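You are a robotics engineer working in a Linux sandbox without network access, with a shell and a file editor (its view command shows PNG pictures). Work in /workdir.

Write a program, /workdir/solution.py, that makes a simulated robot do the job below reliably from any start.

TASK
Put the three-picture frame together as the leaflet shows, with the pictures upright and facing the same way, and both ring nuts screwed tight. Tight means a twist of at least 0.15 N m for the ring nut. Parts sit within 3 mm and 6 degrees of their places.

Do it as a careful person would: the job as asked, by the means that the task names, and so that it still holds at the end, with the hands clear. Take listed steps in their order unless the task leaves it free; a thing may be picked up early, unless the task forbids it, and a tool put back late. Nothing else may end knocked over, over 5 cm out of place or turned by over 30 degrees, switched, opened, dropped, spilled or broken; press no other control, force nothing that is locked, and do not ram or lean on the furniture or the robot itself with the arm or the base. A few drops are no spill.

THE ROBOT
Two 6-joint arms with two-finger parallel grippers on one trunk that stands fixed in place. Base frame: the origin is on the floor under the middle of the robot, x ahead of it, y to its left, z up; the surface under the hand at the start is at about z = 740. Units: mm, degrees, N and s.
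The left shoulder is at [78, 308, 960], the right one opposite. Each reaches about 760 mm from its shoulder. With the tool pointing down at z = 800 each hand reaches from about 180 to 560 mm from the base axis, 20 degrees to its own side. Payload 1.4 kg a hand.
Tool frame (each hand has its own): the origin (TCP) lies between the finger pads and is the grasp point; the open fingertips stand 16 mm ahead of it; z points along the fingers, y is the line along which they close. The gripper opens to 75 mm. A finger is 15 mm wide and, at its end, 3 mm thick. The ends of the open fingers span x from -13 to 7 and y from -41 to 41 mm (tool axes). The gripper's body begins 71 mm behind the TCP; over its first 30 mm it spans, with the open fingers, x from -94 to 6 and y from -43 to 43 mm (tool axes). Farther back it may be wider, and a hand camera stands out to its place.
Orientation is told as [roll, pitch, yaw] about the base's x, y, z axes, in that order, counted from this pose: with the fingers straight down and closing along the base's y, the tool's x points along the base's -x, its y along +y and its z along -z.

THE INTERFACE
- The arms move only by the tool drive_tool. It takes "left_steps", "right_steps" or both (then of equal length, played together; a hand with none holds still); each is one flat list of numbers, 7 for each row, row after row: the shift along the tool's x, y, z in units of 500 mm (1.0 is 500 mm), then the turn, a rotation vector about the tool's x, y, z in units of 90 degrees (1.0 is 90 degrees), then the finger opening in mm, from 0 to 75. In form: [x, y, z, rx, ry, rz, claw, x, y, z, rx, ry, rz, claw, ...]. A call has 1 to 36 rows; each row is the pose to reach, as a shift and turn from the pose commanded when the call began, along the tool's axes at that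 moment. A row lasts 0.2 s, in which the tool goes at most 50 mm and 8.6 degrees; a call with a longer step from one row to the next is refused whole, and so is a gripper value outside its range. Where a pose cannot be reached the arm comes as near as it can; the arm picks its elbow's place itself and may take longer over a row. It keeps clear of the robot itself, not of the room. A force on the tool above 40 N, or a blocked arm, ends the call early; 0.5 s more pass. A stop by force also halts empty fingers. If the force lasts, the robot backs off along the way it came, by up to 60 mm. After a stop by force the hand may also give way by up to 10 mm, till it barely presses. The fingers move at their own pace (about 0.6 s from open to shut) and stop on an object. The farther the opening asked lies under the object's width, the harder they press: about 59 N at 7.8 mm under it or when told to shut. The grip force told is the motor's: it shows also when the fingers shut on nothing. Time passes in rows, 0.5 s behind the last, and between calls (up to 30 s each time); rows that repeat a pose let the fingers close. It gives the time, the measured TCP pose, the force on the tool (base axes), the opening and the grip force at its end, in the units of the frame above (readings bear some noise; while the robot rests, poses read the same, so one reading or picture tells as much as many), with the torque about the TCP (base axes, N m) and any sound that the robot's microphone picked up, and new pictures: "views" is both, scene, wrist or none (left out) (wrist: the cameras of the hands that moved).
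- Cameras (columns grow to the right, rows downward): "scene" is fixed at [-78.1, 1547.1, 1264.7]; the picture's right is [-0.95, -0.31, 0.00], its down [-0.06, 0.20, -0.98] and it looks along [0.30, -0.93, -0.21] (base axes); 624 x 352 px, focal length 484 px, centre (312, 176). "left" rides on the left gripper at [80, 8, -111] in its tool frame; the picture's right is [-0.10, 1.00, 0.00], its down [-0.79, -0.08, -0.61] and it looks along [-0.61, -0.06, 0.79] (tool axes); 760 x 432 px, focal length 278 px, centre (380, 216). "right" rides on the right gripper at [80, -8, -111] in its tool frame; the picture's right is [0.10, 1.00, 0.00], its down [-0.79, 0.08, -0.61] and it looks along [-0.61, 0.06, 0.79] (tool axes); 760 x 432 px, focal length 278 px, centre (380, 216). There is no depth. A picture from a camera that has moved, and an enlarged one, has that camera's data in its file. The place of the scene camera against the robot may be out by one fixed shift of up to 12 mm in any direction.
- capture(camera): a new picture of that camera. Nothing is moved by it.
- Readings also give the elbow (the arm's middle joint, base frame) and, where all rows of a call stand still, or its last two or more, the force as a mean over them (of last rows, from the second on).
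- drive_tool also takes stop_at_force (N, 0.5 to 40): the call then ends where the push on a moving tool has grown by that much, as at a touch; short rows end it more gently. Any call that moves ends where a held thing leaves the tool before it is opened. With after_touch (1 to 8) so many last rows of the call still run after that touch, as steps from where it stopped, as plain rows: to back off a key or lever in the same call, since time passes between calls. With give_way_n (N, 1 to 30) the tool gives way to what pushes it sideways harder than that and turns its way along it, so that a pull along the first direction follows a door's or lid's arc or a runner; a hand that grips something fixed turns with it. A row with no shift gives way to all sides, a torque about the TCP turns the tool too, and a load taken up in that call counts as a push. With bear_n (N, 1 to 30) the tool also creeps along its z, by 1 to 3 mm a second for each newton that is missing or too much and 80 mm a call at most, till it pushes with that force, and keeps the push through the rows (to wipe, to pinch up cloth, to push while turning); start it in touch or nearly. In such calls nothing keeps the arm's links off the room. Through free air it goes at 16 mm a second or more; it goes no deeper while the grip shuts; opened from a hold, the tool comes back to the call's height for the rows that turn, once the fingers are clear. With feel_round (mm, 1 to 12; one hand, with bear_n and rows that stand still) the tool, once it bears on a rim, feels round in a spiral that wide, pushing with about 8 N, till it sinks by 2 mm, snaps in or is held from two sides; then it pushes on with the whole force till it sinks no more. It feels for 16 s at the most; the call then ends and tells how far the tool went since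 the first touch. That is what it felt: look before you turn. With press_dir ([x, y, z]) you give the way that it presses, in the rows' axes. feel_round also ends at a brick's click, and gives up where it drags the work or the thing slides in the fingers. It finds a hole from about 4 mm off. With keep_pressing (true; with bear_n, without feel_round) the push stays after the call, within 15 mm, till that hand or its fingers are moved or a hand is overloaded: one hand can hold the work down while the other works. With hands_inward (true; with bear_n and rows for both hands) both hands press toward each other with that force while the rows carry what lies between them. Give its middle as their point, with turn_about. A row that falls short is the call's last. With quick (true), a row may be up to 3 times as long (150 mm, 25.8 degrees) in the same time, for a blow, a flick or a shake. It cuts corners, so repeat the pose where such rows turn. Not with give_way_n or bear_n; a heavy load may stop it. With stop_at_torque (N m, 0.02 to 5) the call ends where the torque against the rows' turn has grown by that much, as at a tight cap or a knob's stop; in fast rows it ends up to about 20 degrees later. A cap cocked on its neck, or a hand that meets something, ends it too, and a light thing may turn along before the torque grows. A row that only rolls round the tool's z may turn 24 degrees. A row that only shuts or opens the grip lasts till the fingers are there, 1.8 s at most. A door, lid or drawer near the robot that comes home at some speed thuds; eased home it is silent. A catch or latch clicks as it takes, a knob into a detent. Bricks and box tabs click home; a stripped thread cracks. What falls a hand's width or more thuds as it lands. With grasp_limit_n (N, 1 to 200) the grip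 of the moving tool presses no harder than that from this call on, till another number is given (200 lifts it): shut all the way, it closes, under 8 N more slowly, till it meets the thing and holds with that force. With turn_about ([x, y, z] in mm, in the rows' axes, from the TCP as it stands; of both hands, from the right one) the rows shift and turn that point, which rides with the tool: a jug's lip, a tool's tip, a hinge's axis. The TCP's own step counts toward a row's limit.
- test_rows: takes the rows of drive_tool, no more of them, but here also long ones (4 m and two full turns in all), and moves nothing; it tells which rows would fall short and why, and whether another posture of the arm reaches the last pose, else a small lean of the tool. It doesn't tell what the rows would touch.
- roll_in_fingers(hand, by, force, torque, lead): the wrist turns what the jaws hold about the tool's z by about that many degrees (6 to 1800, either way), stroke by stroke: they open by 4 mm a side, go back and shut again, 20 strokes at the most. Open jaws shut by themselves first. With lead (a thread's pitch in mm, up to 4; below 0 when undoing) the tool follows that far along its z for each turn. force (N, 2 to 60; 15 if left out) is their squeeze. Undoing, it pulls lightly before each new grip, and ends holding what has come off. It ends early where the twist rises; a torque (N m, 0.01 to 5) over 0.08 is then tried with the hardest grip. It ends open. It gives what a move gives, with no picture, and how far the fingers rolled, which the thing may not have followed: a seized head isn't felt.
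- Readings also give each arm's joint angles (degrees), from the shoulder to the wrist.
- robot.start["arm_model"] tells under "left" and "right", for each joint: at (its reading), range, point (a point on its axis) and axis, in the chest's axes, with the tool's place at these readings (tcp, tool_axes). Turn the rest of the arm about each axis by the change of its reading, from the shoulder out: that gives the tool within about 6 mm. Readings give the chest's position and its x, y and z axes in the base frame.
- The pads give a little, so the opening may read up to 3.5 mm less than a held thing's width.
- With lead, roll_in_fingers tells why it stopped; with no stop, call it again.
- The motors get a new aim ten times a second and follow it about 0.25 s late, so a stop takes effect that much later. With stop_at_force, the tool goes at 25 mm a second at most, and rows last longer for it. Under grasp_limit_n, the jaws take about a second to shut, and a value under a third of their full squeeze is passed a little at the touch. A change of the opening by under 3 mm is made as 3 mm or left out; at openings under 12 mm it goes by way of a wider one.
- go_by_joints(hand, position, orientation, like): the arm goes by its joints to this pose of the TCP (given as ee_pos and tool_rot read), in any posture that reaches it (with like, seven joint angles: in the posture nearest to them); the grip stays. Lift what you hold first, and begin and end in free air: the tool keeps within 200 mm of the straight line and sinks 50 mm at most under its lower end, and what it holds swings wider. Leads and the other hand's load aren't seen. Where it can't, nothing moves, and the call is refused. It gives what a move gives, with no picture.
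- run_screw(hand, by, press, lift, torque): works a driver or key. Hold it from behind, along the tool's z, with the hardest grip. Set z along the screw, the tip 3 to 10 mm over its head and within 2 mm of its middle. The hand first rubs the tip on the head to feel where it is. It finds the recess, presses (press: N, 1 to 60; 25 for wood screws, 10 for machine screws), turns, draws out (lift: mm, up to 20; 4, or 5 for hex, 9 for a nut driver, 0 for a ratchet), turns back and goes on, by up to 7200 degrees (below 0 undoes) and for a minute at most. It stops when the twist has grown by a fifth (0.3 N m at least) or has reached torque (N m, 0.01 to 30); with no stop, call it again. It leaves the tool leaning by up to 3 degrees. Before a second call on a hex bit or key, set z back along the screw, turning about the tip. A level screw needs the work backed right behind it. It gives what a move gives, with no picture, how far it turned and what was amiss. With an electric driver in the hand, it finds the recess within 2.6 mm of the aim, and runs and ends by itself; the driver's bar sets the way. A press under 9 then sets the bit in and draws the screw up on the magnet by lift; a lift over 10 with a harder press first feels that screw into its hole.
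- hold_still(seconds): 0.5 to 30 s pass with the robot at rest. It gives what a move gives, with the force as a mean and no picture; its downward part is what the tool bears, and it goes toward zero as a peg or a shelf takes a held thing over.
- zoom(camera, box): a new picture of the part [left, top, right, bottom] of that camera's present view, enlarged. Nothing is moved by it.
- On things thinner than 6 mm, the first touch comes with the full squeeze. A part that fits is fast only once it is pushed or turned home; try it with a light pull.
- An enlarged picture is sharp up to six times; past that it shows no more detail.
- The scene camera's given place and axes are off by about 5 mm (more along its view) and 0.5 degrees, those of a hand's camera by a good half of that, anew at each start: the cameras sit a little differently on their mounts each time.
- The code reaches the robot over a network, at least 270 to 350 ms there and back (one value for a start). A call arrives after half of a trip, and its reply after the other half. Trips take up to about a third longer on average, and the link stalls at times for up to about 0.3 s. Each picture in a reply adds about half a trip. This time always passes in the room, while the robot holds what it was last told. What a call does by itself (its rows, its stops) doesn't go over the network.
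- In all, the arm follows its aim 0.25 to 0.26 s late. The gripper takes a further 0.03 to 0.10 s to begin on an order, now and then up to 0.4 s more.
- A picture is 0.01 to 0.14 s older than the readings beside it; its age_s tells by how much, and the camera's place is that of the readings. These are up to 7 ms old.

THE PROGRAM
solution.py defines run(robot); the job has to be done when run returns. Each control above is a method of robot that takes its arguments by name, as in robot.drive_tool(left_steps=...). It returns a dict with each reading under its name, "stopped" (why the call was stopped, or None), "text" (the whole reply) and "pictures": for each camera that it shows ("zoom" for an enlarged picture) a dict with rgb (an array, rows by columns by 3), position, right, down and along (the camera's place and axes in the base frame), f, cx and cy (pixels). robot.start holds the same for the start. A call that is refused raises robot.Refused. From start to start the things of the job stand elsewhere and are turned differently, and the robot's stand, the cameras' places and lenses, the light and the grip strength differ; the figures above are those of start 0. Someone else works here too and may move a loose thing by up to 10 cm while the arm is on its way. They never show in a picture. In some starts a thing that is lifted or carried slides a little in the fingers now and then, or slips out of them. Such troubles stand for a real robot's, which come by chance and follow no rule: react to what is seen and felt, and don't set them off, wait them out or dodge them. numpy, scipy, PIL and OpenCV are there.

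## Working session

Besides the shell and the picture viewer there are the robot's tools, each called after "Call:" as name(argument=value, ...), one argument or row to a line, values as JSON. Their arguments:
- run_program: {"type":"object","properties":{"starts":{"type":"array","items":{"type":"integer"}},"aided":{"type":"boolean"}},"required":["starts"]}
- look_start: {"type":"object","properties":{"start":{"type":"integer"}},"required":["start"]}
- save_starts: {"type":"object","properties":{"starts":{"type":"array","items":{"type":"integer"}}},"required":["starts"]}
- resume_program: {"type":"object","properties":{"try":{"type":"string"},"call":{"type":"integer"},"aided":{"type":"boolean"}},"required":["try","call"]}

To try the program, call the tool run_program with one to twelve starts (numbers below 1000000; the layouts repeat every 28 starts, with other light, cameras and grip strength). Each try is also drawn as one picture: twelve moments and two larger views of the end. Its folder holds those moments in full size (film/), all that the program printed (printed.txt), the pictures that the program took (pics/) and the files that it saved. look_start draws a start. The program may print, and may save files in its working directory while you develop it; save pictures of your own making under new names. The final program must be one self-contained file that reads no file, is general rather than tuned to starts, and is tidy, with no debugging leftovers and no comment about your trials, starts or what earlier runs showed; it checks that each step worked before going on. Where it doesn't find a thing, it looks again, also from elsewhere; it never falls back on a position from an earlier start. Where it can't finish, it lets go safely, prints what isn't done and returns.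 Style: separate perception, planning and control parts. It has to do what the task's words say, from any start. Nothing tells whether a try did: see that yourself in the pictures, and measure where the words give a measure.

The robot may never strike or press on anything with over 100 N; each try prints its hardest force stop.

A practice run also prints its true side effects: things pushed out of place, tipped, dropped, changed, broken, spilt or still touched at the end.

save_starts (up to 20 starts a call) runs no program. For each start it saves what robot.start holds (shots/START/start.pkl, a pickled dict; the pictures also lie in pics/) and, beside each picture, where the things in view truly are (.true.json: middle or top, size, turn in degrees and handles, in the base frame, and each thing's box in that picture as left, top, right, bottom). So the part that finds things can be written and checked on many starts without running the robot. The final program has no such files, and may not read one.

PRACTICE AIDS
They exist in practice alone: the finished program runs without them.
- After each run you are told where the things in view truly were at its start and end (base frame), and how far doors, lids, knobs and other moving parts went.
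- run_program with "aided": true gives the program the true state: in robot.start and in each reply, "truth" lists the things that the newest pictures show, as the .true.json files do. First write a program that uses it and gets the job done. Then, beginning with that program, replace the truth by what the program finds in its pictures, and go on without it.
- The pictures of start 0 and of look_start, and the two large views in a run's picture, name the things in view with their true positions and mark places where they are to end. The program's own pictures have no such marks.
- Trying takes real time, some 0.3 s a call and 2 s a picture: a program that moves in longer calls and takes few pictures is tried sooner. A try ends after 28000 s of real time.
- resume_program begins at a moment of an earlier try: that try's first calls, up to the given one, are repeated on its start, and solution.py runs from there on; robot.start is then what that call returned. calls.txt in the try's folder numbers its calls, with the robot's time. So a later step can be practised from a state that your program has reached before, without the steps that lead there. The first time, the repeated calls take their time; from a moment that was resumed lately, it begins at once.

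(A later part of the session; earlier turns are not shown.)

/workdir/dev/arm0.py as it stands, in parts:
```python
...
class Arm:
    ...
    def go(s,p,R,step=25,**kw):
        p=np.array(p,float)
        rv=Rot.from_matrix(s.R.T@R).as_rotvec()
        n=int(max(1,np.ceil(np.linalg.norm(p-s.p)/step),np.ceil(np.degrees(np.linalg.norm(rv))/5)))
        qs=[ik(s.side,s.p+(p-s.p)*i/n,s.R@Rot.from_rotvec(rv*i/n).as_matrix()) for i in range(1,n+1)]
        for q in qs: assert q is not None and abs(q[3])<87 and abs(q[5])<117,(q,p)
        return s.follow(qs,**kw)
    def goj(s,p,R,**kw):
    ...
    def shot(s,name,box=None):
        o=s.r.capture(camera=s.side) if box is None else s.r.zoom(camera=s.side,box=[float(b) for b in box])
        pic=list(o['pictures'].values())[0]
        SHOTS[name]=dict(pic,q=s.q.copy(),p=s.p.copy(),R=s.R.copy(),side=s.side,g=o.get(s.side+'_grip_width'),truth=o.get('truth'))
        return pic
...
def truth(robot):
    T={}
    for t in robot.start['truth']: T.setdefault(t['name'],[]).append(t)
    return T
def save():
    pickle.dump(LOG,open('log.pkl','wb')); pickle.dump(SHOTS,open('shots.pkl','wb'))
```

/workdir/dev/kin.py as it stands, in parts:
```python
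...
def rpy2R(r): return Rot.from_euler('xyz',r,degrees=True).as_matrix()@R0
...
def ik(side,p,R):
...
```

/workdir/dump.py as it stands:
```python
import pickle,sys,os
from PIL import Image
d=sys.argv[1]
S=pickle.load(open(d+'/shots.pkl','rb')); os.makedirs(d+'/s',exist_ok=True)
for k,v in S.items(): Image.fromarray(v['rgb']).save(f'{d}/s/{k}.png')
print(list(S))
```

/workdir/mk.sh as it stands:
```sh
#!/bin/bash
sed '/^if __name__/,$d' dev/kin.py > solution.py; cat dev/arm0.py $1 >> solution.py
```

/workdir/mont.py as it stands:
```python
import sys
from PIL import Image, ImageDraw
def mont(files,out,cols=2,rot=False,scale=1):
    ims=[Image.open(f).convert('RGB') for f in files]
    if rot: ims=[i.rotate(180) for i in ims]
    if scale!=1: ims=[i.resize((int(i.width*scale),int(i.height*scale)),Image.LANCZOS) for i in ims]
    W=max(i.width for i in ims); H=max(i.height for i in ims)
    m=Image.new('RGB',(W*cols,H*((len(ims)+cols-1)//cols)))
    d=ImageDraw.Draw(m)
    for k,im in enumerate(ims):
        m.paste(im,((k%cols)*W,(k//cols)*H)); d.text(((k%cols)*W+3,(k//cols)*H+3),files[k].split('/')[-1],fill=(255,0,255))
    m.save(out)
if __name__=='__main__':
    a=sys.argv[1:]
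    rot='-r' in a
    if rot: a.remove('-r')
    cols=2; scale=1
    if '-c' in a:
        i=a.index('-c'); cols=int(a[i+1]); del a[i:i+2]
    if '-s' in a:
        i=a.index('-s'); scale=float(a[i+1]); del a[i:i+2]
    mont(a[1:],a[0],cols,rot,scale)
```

Call:
run_program(
  starts=[3],
  aided=true,
)

```text
start 3: the program ran to its end; ended at 39 s after 32 calls; force stops 0; side effects: none; picture: runs/006_start3/film.png
truly, at the start (base frame, mm): grooved post middle [286.0, 301.0, 788.0], turned -75.0 degrees; grooved post middle [310.0, 214.0, 788.0], turned -75.0 degrees; grooved post middle [354.0, 319.0, 788.0], turned -75.0 degrees; grooved post middle [377.0, 232.0, 788.0], turned -75.0 degrees; small flower picture middle [378.0, -449.0, 780.0], turned -92.0 degrees; small elephant picture middle [278.0, -445.0, 780.0], turned -92.0 degrees; small fish picture middle [478.0, -452.0, 780.0], turned -92.0 degrees; head rail middle [381.0, -351.0, 753.0], turned -2.0 degrees; ring nut middle [554.0, 254.0, 754.0], turned 110.0 degrees; ring nut middle [528.0, 298.0, 751.0], turned -66.0 degrees; small picture tray middle [379.0, -413.0, 749.0], turned -92.0 degrees; frame post tray middle [396.0, 278.0, 748.0], turned -75.0 degrees
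truly, at the end (base frame, mm): grooved post middle [286.0, 301.0, 788.0], turned -75.0 degrees; grooved post middle [310.0, 214.0, 788.0], turned -75.0 degrees; grooved post middle [354.0, 319.0, 788.0], turned -75.0 degrees; grooved post middle [377.0, 232.0, 788.0], turned -75.0 degrees; small flower picture middle [378.0, -449.0, 780.0], turned -92.0 degrees; small elephant picture middle [278.0, -445.0, 780.0], turned -92.0 degrees; small fish picture middle [478.0, -452.0, 780.0], turned -92.0 degrees; head rail middle [381.0, -351.0, 753.0], turned -2.0 degrees; ring nut middle [554.0, 254.0, 754.0], turned 110.0 degrees; ring nut middle [528.0, 298.0, 751.0], turned -66.0 degrees; frame post tray middle [396.0, 278.0, 748.0], turned -75.0 degrees; small picture tray middle [379.0, -413.0, 749.0], turned -92.0 degrees; foot rail middle [415.0, -80.0, 815.0], turned -90.0 degrees; frame holder middle [415.0, -80.0, 753.0], turned -90.0 degrees; picture frame leaflet middle [732.0, -77.0, 873.0], turned -98.0 degrees
 l t 1.5 to [330. 400. 960.] err [-0.2  0.  -0.4] dq [ 0.01  0.15 -0.05  0.1   0.06  0.11] off [ 0.24  0.55  0.7  -0.55 -0.41  0.24] 
 l t 6.8 to [330. 400. 960.] err [-0.2 -1.1 -1. ] dq [ 0.19 -0.29  0.52 -0.53 -0.06  0.49] off [ 0.06 -0.41  0.15  0.04 -0.29 -0.84] 
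 l t 14.9 to [326. 301. 898.] err [-1.5  0.3 -1.5] dq [-0.02 -0.11  0.51 -0.3   0.1   0.08] off [ 0.19  0.75 -0.05  0.02  0.25  0.22] 
 l t 18.2 to [286. 301. 878.] err [0.9 0.1 1.2] dq [-0.14  0.02 -0.28  0.16 -0.25 -0.31] off [-0.11 -0.6   0.53 -0.32 -0.1  -0.23] 
 l t 20.3 to [286.9 301.1 900. ] err [-0.1  0.1 -0.8] dq [-0.03 -0.37  0.51 -0.54 -0.02 -0.03] off [-0.07 -0.22 -1.16  0.99 -0.09 -0.21] 
 l t 23.4 to [544. 254. 824.] err [-0.1  2.8  2.6] dq [-0.29 -0.47  0.26  0.01  0.04 -0.28] off [ 0.47  1.16 -1.12  0.66  0.31  0.56] 
 l t 25.8 to [543.9 256.8 900. ] err [ 0.3 -2.  -2.5] dq [ 0.22  0.84 -0.95  0.61 -0.04  0.03] off [ 0.25 -1.28 -0.01  0.05  0.35  0.53] 
 l t 27.4 to [518. 298. 821.] err [-0.3 -1.6 -1.4] dq [ 0.2   0.32 -0.26  0.24 -0.03 -0.1 ] off [-0.45 -1.1   0.63 -0.46 -0.32 -0.45] 
 r t 30.0 to [ 318. -445.  900.] err [-1.4  0.  -1.5] dq [ 0.01 -0.05  0.46 -0.27  0.18 -0.19] off [ 0.24  0.75  0.19 -0.18 -0.53  0.54] 
 r t 32.5 to [ 331. -351.  883.] err [ 0.2 -0.4 -0.4] dq [-0.14  0.01  0.06 -0.16 -0.11 -0.04] off [ 0.39 -0.71  0.4  -0.18 -0.31  0.47] 
 r t 37.9 to [ 381. -411.  953.] err [-0.3 -0.8  0.9] dq [-0.13 -0.33  0.22 -0.2   0.04 -0.13] off [-0.12 -0.37 -0.87  0.65  0.31 -0.22]
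```

```bash
cd /workdir; D=$(ls -d runs/*_start3 | tail -1); python3 dump.py $D; P=$D/s; python3 mont.py -c 3 view/a.png $P/side.png $P/front.png $P/front0.png $P/tip.png $P/tip0.png;  python3 mont.py -r view/b.png $P/p0z.png $P/p1z.png $P/n0z.png $P/n1z.png $P/e0z.png $P/h1.png
```

```text
['side', 'tip', 'front', 'front0', 'tip0', 'p0', 'p0z', 'p0y', 'p1', 'p1z', 'n0', 'n0z', 'n1', 'n1z', 'e0', 'e0z', 'h0', 'h0z', 'h1', 'h1z']
```

View /workdir/view/a.png

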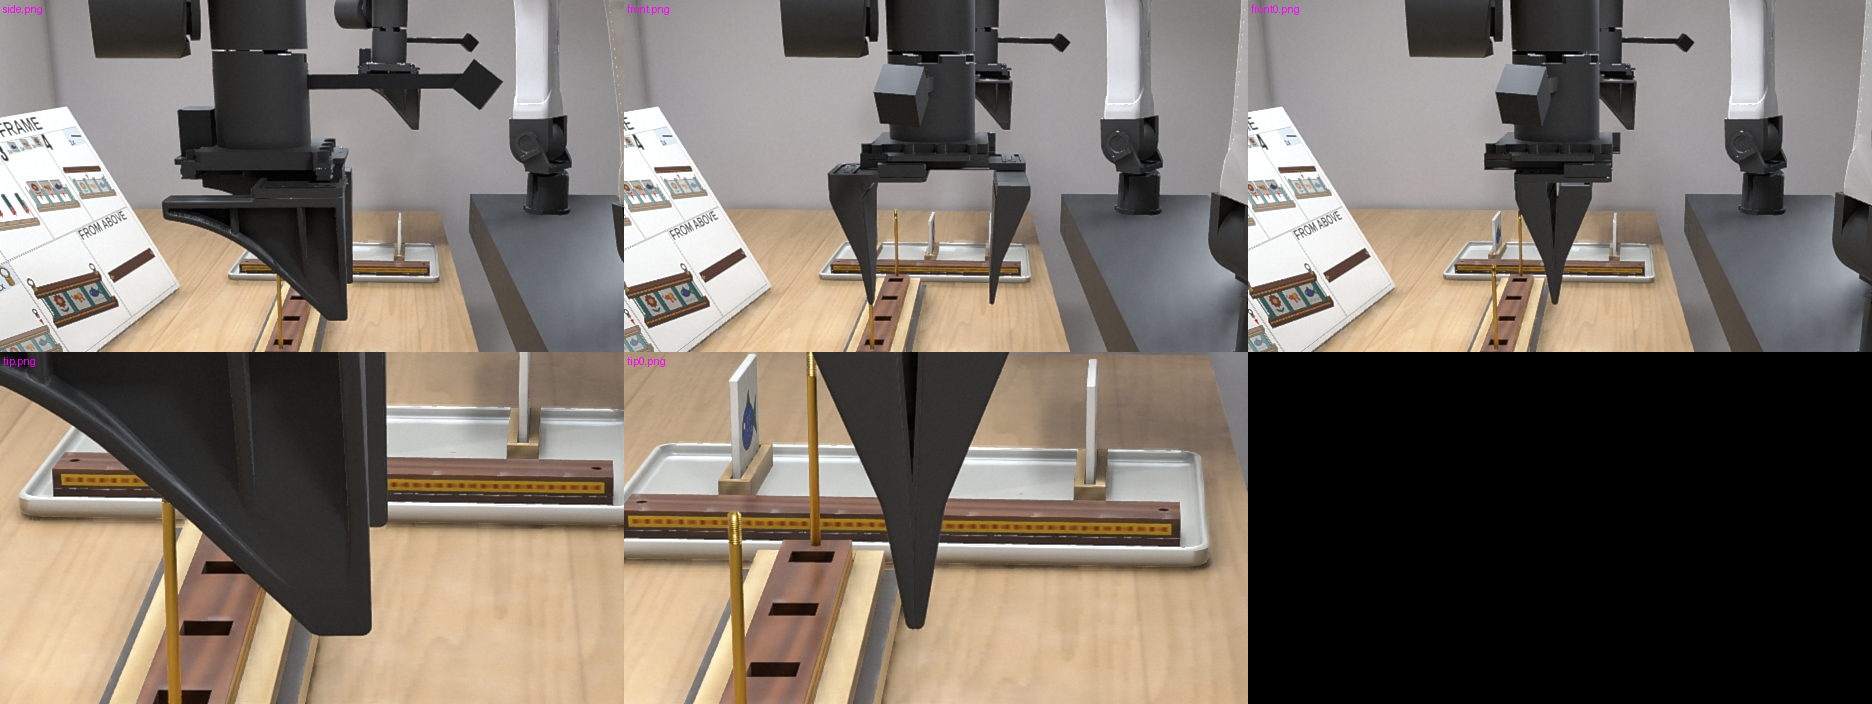

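View /workdir/view/b.png

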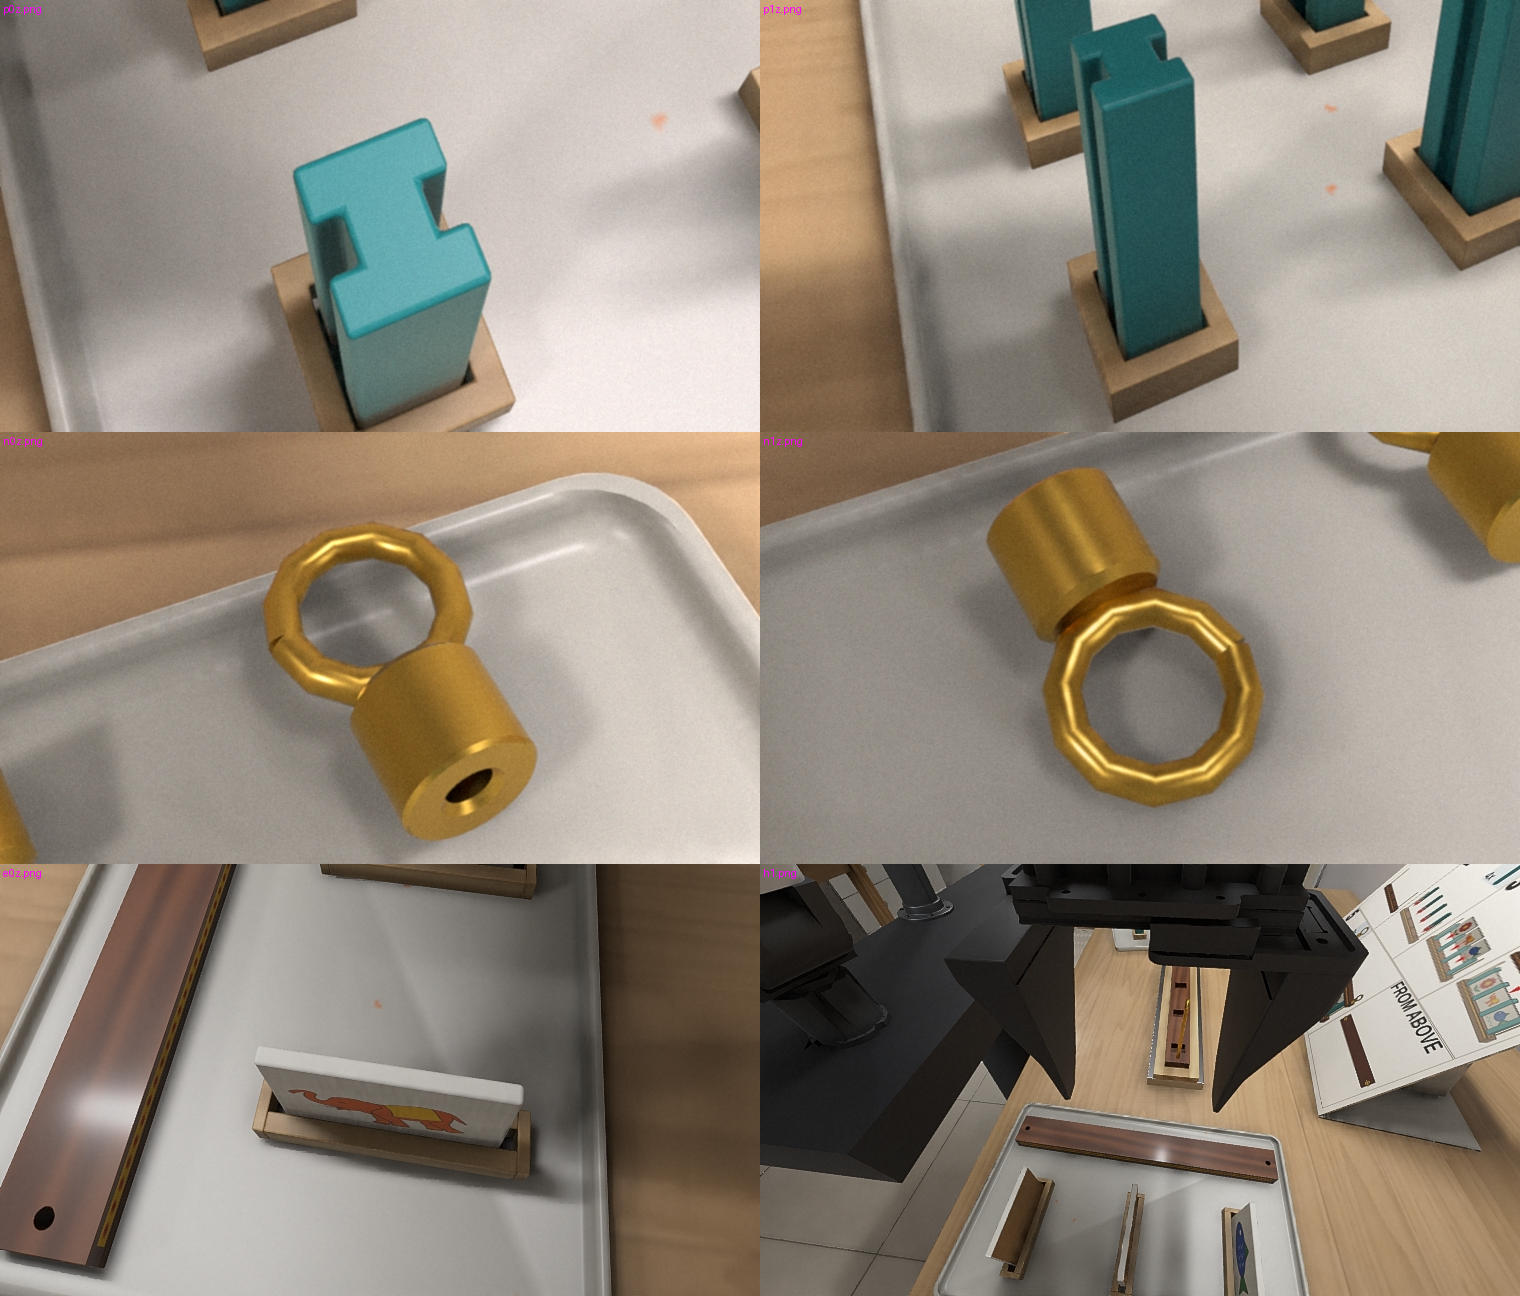

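```bash
cd /workdir && cat > dev/e4.py <<'EOF'
def ok(side,p,R):
    q=ik(side,p,R)
    return q is not None and abs(q[3])<84 and abs(q[5])<112 and 10<q[4]<170 and q[2]>25 and q[1]<100
def run(robot):
  try:
    T=truth(robot); h=np.array(T['foot rail'][0]['centre']); h[2]=773
    A={s:Arm(robot,s) for s in ('left','right')}
    rng=np.random.default_rng(int(h[0]+h[1]))
    for side,other in (('right','left'),('left','right')):
        sg=1 if side=='left' else -1
        A[other].goj([250,-sg*450,980],rpy2R([0,0,0]))
        a=A[side]
        a.shot(side+'_fing',[270,140,490,265])
        poses=[]
        while len(poses)<22:
            R=rpy2R([rng.uniform(-15,15),rng.uniform(-45,15),rng.uniform(-110,110)])
            d=R@np.array([-0.3,0,0.95]); c=h+[0,rng.uniform(-60,60),0]-d*rng.uniform(220,330)
            p=c-R@[80,0,-111]
            if p[2]>905 and c[2]>920 and p[0]<h[0]+60 and ok(side,p,R) and (p+R@[-94,0,-44])[2]>905: poses.append((ik(side,p,R)[5],p,R))
        poses.sort(key=lambda t:t[0])
        for i,(_,p,R) in enumerate(poses):
            a.goj(p,R); a.shot(f'{side}_{i}')
            if i%5==2:
                a.go(p+[5,5,8],R); a.go(p,R); a.shot(f'{side}_{i}b')
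        a.goj([330,sg*250,1000],rpy2R([0,0,0]))
  finally: save()
EOF
./mk.sh dev/e4.py
```

```text
(no output)
```

Call:
run_program(
  starts=[2,10,4],
  aided=true,
)

```text
start 2: the program ran to its end; ended at 139 s after 118 calls; force stops 0; side effects: none; picture: runs/007_start2/film.png
truly, at the start (base frame, mm): grooved post middle [302.0, 237.0, 788.0], turned -92.0 degrees; grooved post middle [298.0, 147.0, 788.0], turned -92.0 degrees; grooved post middle [372.0, 234.0, 788.0], turned -92.0 degrees; grooved post middle [368.0, 144.0, 788.0], turned -92.0 degrees; small flower picture middle [405.0, -495.0, 780.0], turned -84.0 degrees; small elephant picture middle [306.0, -505.0, 780.0], turned -84.0 degrees; small fish picture middle [505.0, -485.0, 780.0], turned -84.0 degrees; head rail middle [396.0, -397.0, 753.0], turned 6.0 degrees; ring nut middle [493.0, 162.0, 751.0], turned -165.0 degrees; ring nut middle [527.0, 235.0, 751.0], turned 62.0 degrees; foot rail middle [415.0, -130.0, 815.0], turned -90.0 degrees; frame holder middle [415.0, -130.0, 753.0], turned -90.0 degrees; frame post tray middle [400.0, 183.0, 748.0], turned -92.0 degrees; small picture tray middle [402.0, -459.0, 749.0], turned -84.0 degrees; picture frame leaflet middle [712.0, -57.0, 873.0], turned -91.0 degrees
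truly, at the end (base frame, mm): grooved post middle [302.0, 237.0, 788.0], turned -92.0 degrees; grooved post middle [298.0, 147.0, 788.0], turned -92.0 degrees; grooved post middle [372.0, 234.0, 788.0], turned -92.0 degrees; grooved post middle [368.0, 144.0, 788.0], turned -92.0 degrees; small flower picture middle [405.0, -495.0, 780.0], turned -84.0 degrees; small elephant picture middle [306.0, -505.0, 780.0], turned -84.0 degrees; small fish picture middle [505.0, -485.0, 780.0], turned -84.0 degrees; head rail middle [396.0, -397.0, 753.0], turned 6.0 degrees; ring nut middle [493.0, 162.0, 751.0], turned -165.0 degrees; ring nut middle [527.0, 235.0, 751.0], turned 62.0 degrees; frame post tray middle [400.0, 183.0, 748.0], turned -92.0 degrees; small picture tray middle [402.0, -459.0, 749.0], turned -84.0 degrees; foot rail middle [415.0, -130.0, 815.0], turned -90.0 degrees; frame holder middle [415.0, -130.0, 753.0], turned -90.0 degrees
-2.04  1.51 -0.65  0.48] 
 l t 106.3 to [398.75 -69.84 907.81] err [-0.55  0.24 -2.11] dq [ 0.01 -0.31  1.06 -0.78 -0.08 -0.16] off [-0.23 -0.65 -0.33  0.13  0.36  0.55] 
 l t 108.2 to [343.36 -89.95 935.95] err [-0.26 -1.65  0.35] dq [ 0.09  0.42 -0.76  0.5  -0.1   0.27] off [ 0.22 -1.25  1.07 -0.84  0.41  0.18] 
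 l t 110.5 to [ 294.25 -122.41  921.9 ] err [ 0.45 -0.29  0.4 ] dq [-0.11  0.45 -0.94  0.8  -0.28 -0.28] off [ 0.38  0.66 -0.42  0.24  0.63  0.63] 
 l t 112.0 to [ 299.25 -117.41  929.9 ] err [-1.45 -0.49 -2.1 ] dq [ 0.28  0.38 -0.15  0.16  0.25 -0.2 ] off [-0.5  -1.39  0.77  0.12  0.4  -0.22] 
 l t 113.0 to [ 294.25 -122.41  921.9 ] err [ 0.95  2.41 -2.5 ] dq [-0.24  0.17  0.17  0.22 -0.06  0.14] off [ 0.56  0.76  0.51 -0.75  0.41  0.32] 
 l t 115.0 to [ 326.63 -109.16  939.1 ] err [ 0.47  0.36 -0.6 ] dq [-0.14  0.14 -0.14  0.14 -0.19  0.03] off [-0.19  0.79 -0.84  0.58 -0.41  0.38] 
 l t 117.2 to [294.26 -54.61 927.23] err [-1.36  0.71  2.07] dq [ 0.14 -0.54  0.31  0.06  0.1   0.2 ] off [ 0.17 -0.62  0.36 -0.68  0.36  0.19] 
 l t 119.0 to [321.23 -78.22 936.16] err [-1.23  0.22  0.34] dq [ 0.12 -0.61  0.95 -0.7  -0.03 -0.25] off [-0.4   1.48 -1.87  1.36 -0.49  0.57] 
 l t 120.7 to [360.59 -86.3  905.36] err [ 0.81 -0.5   0.04] dq [-0.1   0.27 -0.52  0.13 -0.21 -0.34] off [-0.23  0.85 -0.79  0.81 -0.29  0.75] 
 l t 122.8 to [341.93 -80.95 930.05] err [-0.53 -0.15  1.45] dq [ 0.08 -0.1  -0.18  0.29  0.11  0.32] off [-0.36 -0.85  0.73 -0.94 -0.61  0.23] 
 l t 124.3 to [346.93 -75.95 938.05] err [-0.13  1.35  1.85] dq [-0.14 -0.28  0.    0.27 -0.2  -0.23] off [-0.17 -0.63 -1.1   0.62 -0.35 -0.19] 
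 l t 125.3 to [341.93 -80.95 930.05] err [3.17 0.85 0.75] dq [-0.31  0.17 -0.41  0.11  0.13 -0.18] off [ 0.57  0.84  1.04 -0.87  0.3   0.6 ] 
 l t 127.4 to [ 313.9  -141.58  905.3 ] err [-1.6   1.48 -1.2 ] dq [-0.03 -0.65  1.33 -0.77 -0.42 -0.21] off [ 0.41  1.59 -2.43  1.55  0.84  0.71] 
 l t 130.2 to [347.35 -51.11 959.97] err [-2.65  2.51 -2.07] dq [-0.03 -0.05  0.39  0.51 -0.16  0.08] off [-0.23 -0.85  0.4   0.58 -0.39  0.49] 
 l t 132.3 to [338.16 -96.79 906.1 ] err [ 4.44 -4.71  3.4 ] dq [-0.12  0.37 -1.15 -0.4   0.13 -0.07] off [ 0.51  0.83 -0.48 -0.4   0.46  0.62] 
 l t 134.0 to [ 319.97 -106.62  906.91] err [ 0.73  0.92 -0.51] dq [-0.23 -0.18  0.39 -0.38 -0.3  -0.34] off [ 0.67 -0.7   0.24 -0.27  0.84  0.91] 
 l t 138.3 to [ 330.  250. 1000.] err [-1.2 -0.9  1.6] dq [ 0.18 -0.02 -0.3   0.52 -0.03  0.18] off [-0.42 -0.79  0.78  0.36 -0.45 -0.51]

start 10: the program ran to its end; ended at 139 s after 118 calls; force stops 0; side effects: none; picture: runs/007_start10/film.png
truly, at the start (base frame, mm): grooved post middle [351.0, 401.0, 788.0], turned -89.0 degrees; grooved post middle [352.0, 311.0, 788.0], turned -89.0 degrees; grooved post middle [421.0, 402.0, 788.0], turned -89.0 degrees; grooved post middle [422.0, 312.0, 788.0], turned -89.0 degrees; small flower picture middle [438.0, -348.0, 780.0], turned -87.0 degrees; small elephant picture middle [338.0, -352.0, 780.0], turned -87.0 degrees; small fish picture middle [538.0, -343.0, 780.0], turned -87.0 degrees; head rail middle [434.0, -250.0, 753.0], turned 3.0 degrees; ring nut middle [562.0, 218.0, 746.0], turned -179.0 degrees; ring nut middle [539.0, 367.0, 751.0], turned -123.0 degrees; foot rail middle [465.0, 20.0, 815.0], turned -90.0 degrees; frame holder middle [465.0,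 20.0, 753.0], turned -90.0 degrees; frame post tray middle [452.0, 353.0, 748.0], turned -89.0 degrees; small picture tray middle [437.0, -312.0, 749.0], turned -87.0 degrees
truly, at the end (base frame, mm): grooved post middle [351.0, 401.0, 788.0], turned -89.0 degrees; grooved post middle [352.0, 311.0, 788.0], turned -89.0 degrees; grooved post middle [421.0, 402.0, 788.0], turned -89.0 degrees; grooved post middle [422.0, 312.0, 788.0], turned -89.0 degrees; small flower picture middle [438.0, -348.0, 780.0], turned -87.0 degrees; small elephant picture middle [338.0, -352.0, 780.0], turned -87.0 degrees; small fish picture middle [538.0, -343.0, 780.0], turned -87.0 degrees; head rail middle [434.0, -250.0, 753.0], turned 3.0 degrees; ring nut middle [562.0, 218.0, 746.0], turned -179.0 degrees; ring nut middle [539.0, 367.0, 751.0], turned -123.0 degrees; frame post tray middle [452.0, 353.0, 748.0], turned -89.0 degrees; small picture tray middle [437.0, -312.0, 749.0], turned -87.0 degrees; foot rail middle [465.0, 20.0, 815.0], turned -90.0 degrees; frame holder middle [465.0, 20.0, 753.0], turned -90.0 degrees
 off [ 0.22 -1.27  0.87 -0.52  0.52  0.52] 
 l t 103.4 to [424.78  69.72 921.6 ] err [ 0.32  0.68 -0.  ] dq [-0.08 -0.14  0.23 -0.22  0.07  0.05] off [-0.29 -0.81  0.45 -0.32  0.32  0.36] 
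 l t 105.2 to [435.74   1.49 921.57] err [-1.04 -0.29 -0.57] dq [ 0.07  0.26 -0.37  0.42 -0.11  0.05] off [ 0.21  0.42 -0.24  0.01 -0.37  0.34] 
 l t 108.1 to [436.44  19.8  944.69] err [ 0.26  0.2  -0.99] dq [-0.09 -0.35  0.87 -0.72 -0.13  0.12] off [-0.24 -0.55 -0.28  0.27 -0.31  0.25] 
 l t 109.5 to [441.44  24.8  952.69] err [-0.74  0.3   2.11] dq [-0.11 -1.06  1.46 -0.92 -0.44 -0.28] off [-0.19  1.64 -1.92  1.19  0.05 -0.12] 
 l t 110.5 to [436.44  19.8  944.69] err [1.16 0.4  1.31] dq [-0.11 -0.17  0.   -0.16  0.09  0.21] off [ 0.36 -0.59  0.24 -0.3   0.29  0.11] 
 l t 112.7 to [383.56  79.26 907.64] err [ 2.34 -1.76  2.66] dq [-0.08 -0.04 -0.44 -0.14 -0.16 -0.12] off [ 0.37 -0.72  0.68 -0.25  0.51  0.35] 
 l t 115.4 to [448.64  49.3  924.22] err [-0.54 -0.1  -0.82] dq [ 0.11 -0.17  0.45 -0.31  0.15 -0.16] off [-0.36  1.17 -1.5   0.94 -0.54  0.44] 
 l t 117.0 to [452.62  12.95 906.93] err [ 0.28 -0.35 -0.13] dq [ 0.08 -0.07  0.14 -0.23  0.13 -0.18] off [ 0.25  1.14 -1.37 -0.11  0.28  0.53] 
 l t 119.4 to [421.82 112.11 948.49] err [ 0.08 -0.71  0.01] dq [ 0.17  0.04 -0.1   0.02  0.25  0.2 ] off [-0.46 -0.78  0.51 -0.26  0.11  0.22] 
 l t 121.3 to [441.4   37.38 923.75] err [ 0.1  -0.68 -0.45] dq [ 0.06  0.21 -0.26  0.08 -0.07 -0.19] off [ 0.24  0.89 -1.03  0.68  0.33  0.53] 
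 l t 122.7 to [446.4   42.38 931.75] err [-0.2  -2.38  0.15] dq [ 0.16  0.77 -1.31  0.86 -0.29  0.06] off [-0.53  0.25  0.13 -0.14 -0.16 -0.36] 
 l t 123.7 to [441.4   37.38 923.75] err [ 1.3   1.32 -1.05] dq [-0.28  0.6  -0.77  0.61 -0.12  0.21] off [ 0.55 -1.36  1.23 -0.86  0.4   0.2 ] 
 l t 125.8 to [465.7   74.7  919.95] err [ 0.9   0.1  -1.15] dq [-0.05  0.87 -1.27  0.83 -0.    0.01] off [-0.37  0.15  0.62 -0.45 -0.44  0.32] 
 l t 129.5 to [339.19  20.45 907.01] err [-0.79  0.15  0.19] dq [-0.04 -0.12  0.02  0.19 -0.3   0.06] off [ 0.43 -0.88  0.75 -0.68  0.58  0.27] 
 l t 133.7 to [440.08  77.09 958.88] err [-0.48  1.31 -3.08] dq [-0.12 -0.16  0.93 -0.69  0.04 -0.31] off [-0.29  0.83 -1.07  0.74 -0.48  0.61] 
 l t 135.3 to [438.62  58.55 923.15] err [-1.92 -0.35 -3.35] dq [ 0.2   0.09  0.57 -0.24  0.11  0.3 ] off [ 0.2   0.65  0.19 -0.33  0.29  0.12] 
 l t 139.0 to [ 330.  250. 1000.] err [ 0.1 -0.5  0.5] dq [-0.02 -0.26  0.14 -0.21 -0.15  0.18] off [-0.34 -0.69  0.39  0.53 -0.31 -0.5 ]

start 4: the program crashed; ended at 90 s after 67 calls; force stops 0; side effects: none; picture: runs/007_start4/film.png
truly, at the start (base frame, mm): grooved post middle [377.0, 236.0, 788.0], turned -94.0 degrees; grooved post middle [371.0, 146.0, 788.0], turned -94.0 degrees; grooved post middle [447.0, 231.0, 788.0], turned -94.0 degrees; grooved post middle [441.0, 141.0, 788.0], turned -94.0 degrees; small flower picture middle [471.0, -499.0, 780.0], turned -94.0 degrees; small elephant picture middle [371.0, -492.0, 780.0], turned -94.0 degrees; small fish picture middle [571.0, -505.0, 780.0], turned -94.0 degrees; head rail middle [478.0, -401.0, 753.0], turned -4.0 degrees; ring nut middle [589.0, 131.0, 751.0], turned -65.0 degrees; ring nut middle [572.0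, 195.0, 751.0], turned -30.0 degrees; foot rail middle [515.0, -130.0, 815.0], turned -90.0 degrees; frame holder middle [515.0, -130.0, 753.0], turned -90.0 degrees; small picture tray middle [474.0, -463.0, 749.0], turned -94.0 degrees; frame post tray middle [473.0, 179.0, 748.0], turned -94.0 degrees
truly, at the end (base frame, mm): grooved post middle [377.0, 236.0, 788.0], turned -94.0 degrees; grooved post middle [371.0, 146.0, 788.0], turned -94.0 degrees; grooved post middle [447.0, 231.0, 788.0], turned -94.0 degrees; grooved post middle [441.0, 141.0, 788.0], turned -94.0 degrees; small flower picture middle [471.0, -499.0, 780.0], turned -94.0 degrees; small elephant picture middle [371.0, -492.0, 780.0], turned -94.0 degrees; small fish picture middle [571.0, -505.0, 780.0], turned -94.0 degrees; head rail middle [478.0, -401.0, 753.0], turned -4.0 degrees; ring nut middle [589.0, 131.0, 751.0], turned -65.0 degrees; ring nut middle [572.0, 195.0, 751.0], turned -30.0 degrees; foot rail middle [515.0, -130.0, 815.0], turned -90.0 degrees; frame holder middle [515.0, -130.0, 753.0], turned -90.0 degrees; frame post tray middle [473.0, 179.0, 748.0], turned -94.0 degrees; small picture tray middle [474.0, -463.0, 749.0], turned -94.0 degrees; picture frame leaflet middle [832.0, -46.0, 873.0], turned -95.0 degrees
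   0.42  0.57  0.25] 
 r t 53.1 to [ 415.58 -128.88  926.16] err [1.32 0.58 0.84] dq [ 0.06  0.23 -0.46  0.2   0.18  0.1 ] off [-0.29 -0.82  0.61 -0.41 -0.52  0.2 ] 
 r t 55.5 to [ 479.16 -153.87  909.22] err [ 0.04 -0.53 -0.52] dq [ 0.03 -0.14  0.35 -0.36  0.22 -0.25] off [-0.29  1.31 -1.78  1.24  0.28  0.51] 
 r t 57.0 to [ 484.16 -148.87  917.22] err [ 0.14  0.37 -0.32] dq [-0.01  0.3  -0.43  0.33 -0.14 -0.11] off [ 0.27  0.92 -1.14  0.7  -0.27  0.47] 
 r t 58.1 to [ 479.16 -153.87  909.22] err [-1.06  0.07 -3.52] dq [ 0.02  0.44  0.06  0.07 -0.08 -0.01] off [-0.29 -1.12  0.28 -0.36 -0.25 -0.32] 
 r t 61.5 to [ 506.36 -124.11  919.97] err [ 0.14 -0.79 -0.17] dq [-0.01  0.07 -0.17  0.22  0.28  0.21] off [-0.26  1.04 -1.23  0.68 -0.7   0.19] 
 r t 64.5 to [ 457.78 -104.75  928.17] err [0.62 0.95 0.43] dq [ 0.06  0.03 -0.12 -0.12 -0.02 -0.05] off [ 0.21 -0.89  0.44 -0.2   0.52  0.36] 
 r t 68.0 to [ 504.3  -219.95  919.65] err [-0.8  -0.25 -3.75] dq [-0.01  0.1   0.65 -0.53  0.06  0.17] off [-0.26  0.97 -0.29  0.26 -0.59  0.16] 
 r t 71.0 to [451.33 -24.64 943.46] err [-0.23 -1.26 -1.26] dq [-0.21  0.25 -0.22  0.36 -0.28 -0.28] off [ 0.45  0.78 -1.11  0.45  0.79  0.54] 
 r t 75.4 to [ 330. -250. 1000.] err [0.  0.  2.9] dq [-0.19 -0.18 -0.48  0.4  -0.36 -0.19] off [-0.07 -0.69  0.58  0.26 -0.19 -0.15] 
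 r t 77.9 to [ 250. -450.  980.] err [-0.5 -1.2  3.3] dq [ 0.15 -0.15 -0.56  0.5   0.7   0.15] off [-0.34 -0.65  0.86 -0.56 -0.08 -0.41] 
 l t 84.3 to [500.46 -45.07 927.55] err [1.04 0.27 0.35] dq [-0.01  0.33 -0.73  0.34  0.28  0.19] off [ 0.26  0.37  0.08 -0.79 -0.67 -0.59] 
 l t 86.5 to [496.75  54.81 911.49] err [ 2.25  0.09 -1.59] dq [ 0.04  0.65 -0.88  0.32  0.49  0.16] off [-0.38 -1.15  1.27 -0.91 -0.98  0.19] 
 l t 88.9 to [490.29 -59.22 908.78] err [ 1.21 -0.68  2.42] dq [ 0.01  0.24 -0.94  0.32  0.07 -0.2 ] off [0.25 0.33 0.58 0.13 0.28 0.48] 
Traceback (most recent call last):
  File "solution.py", line 131, in run
    a.go(p+[5,5,8],R); a.go(p,R); a.shot(f'{side}_{i}b')
    ~~~~^^^^^^^^^^^^^
  File "solution.py", line 78, in go
    for q in qs: assert q is not None and abs(q[3])<87 and abs(q[5])<117,(q,p)
                        ^^^^^^^^^^^^^^^^^^^^^^^^^^^^^^^^^^^^^^^^^^^^^^^^
AssertionError: (None, array([495.29, -54.22, 916.78]))
```

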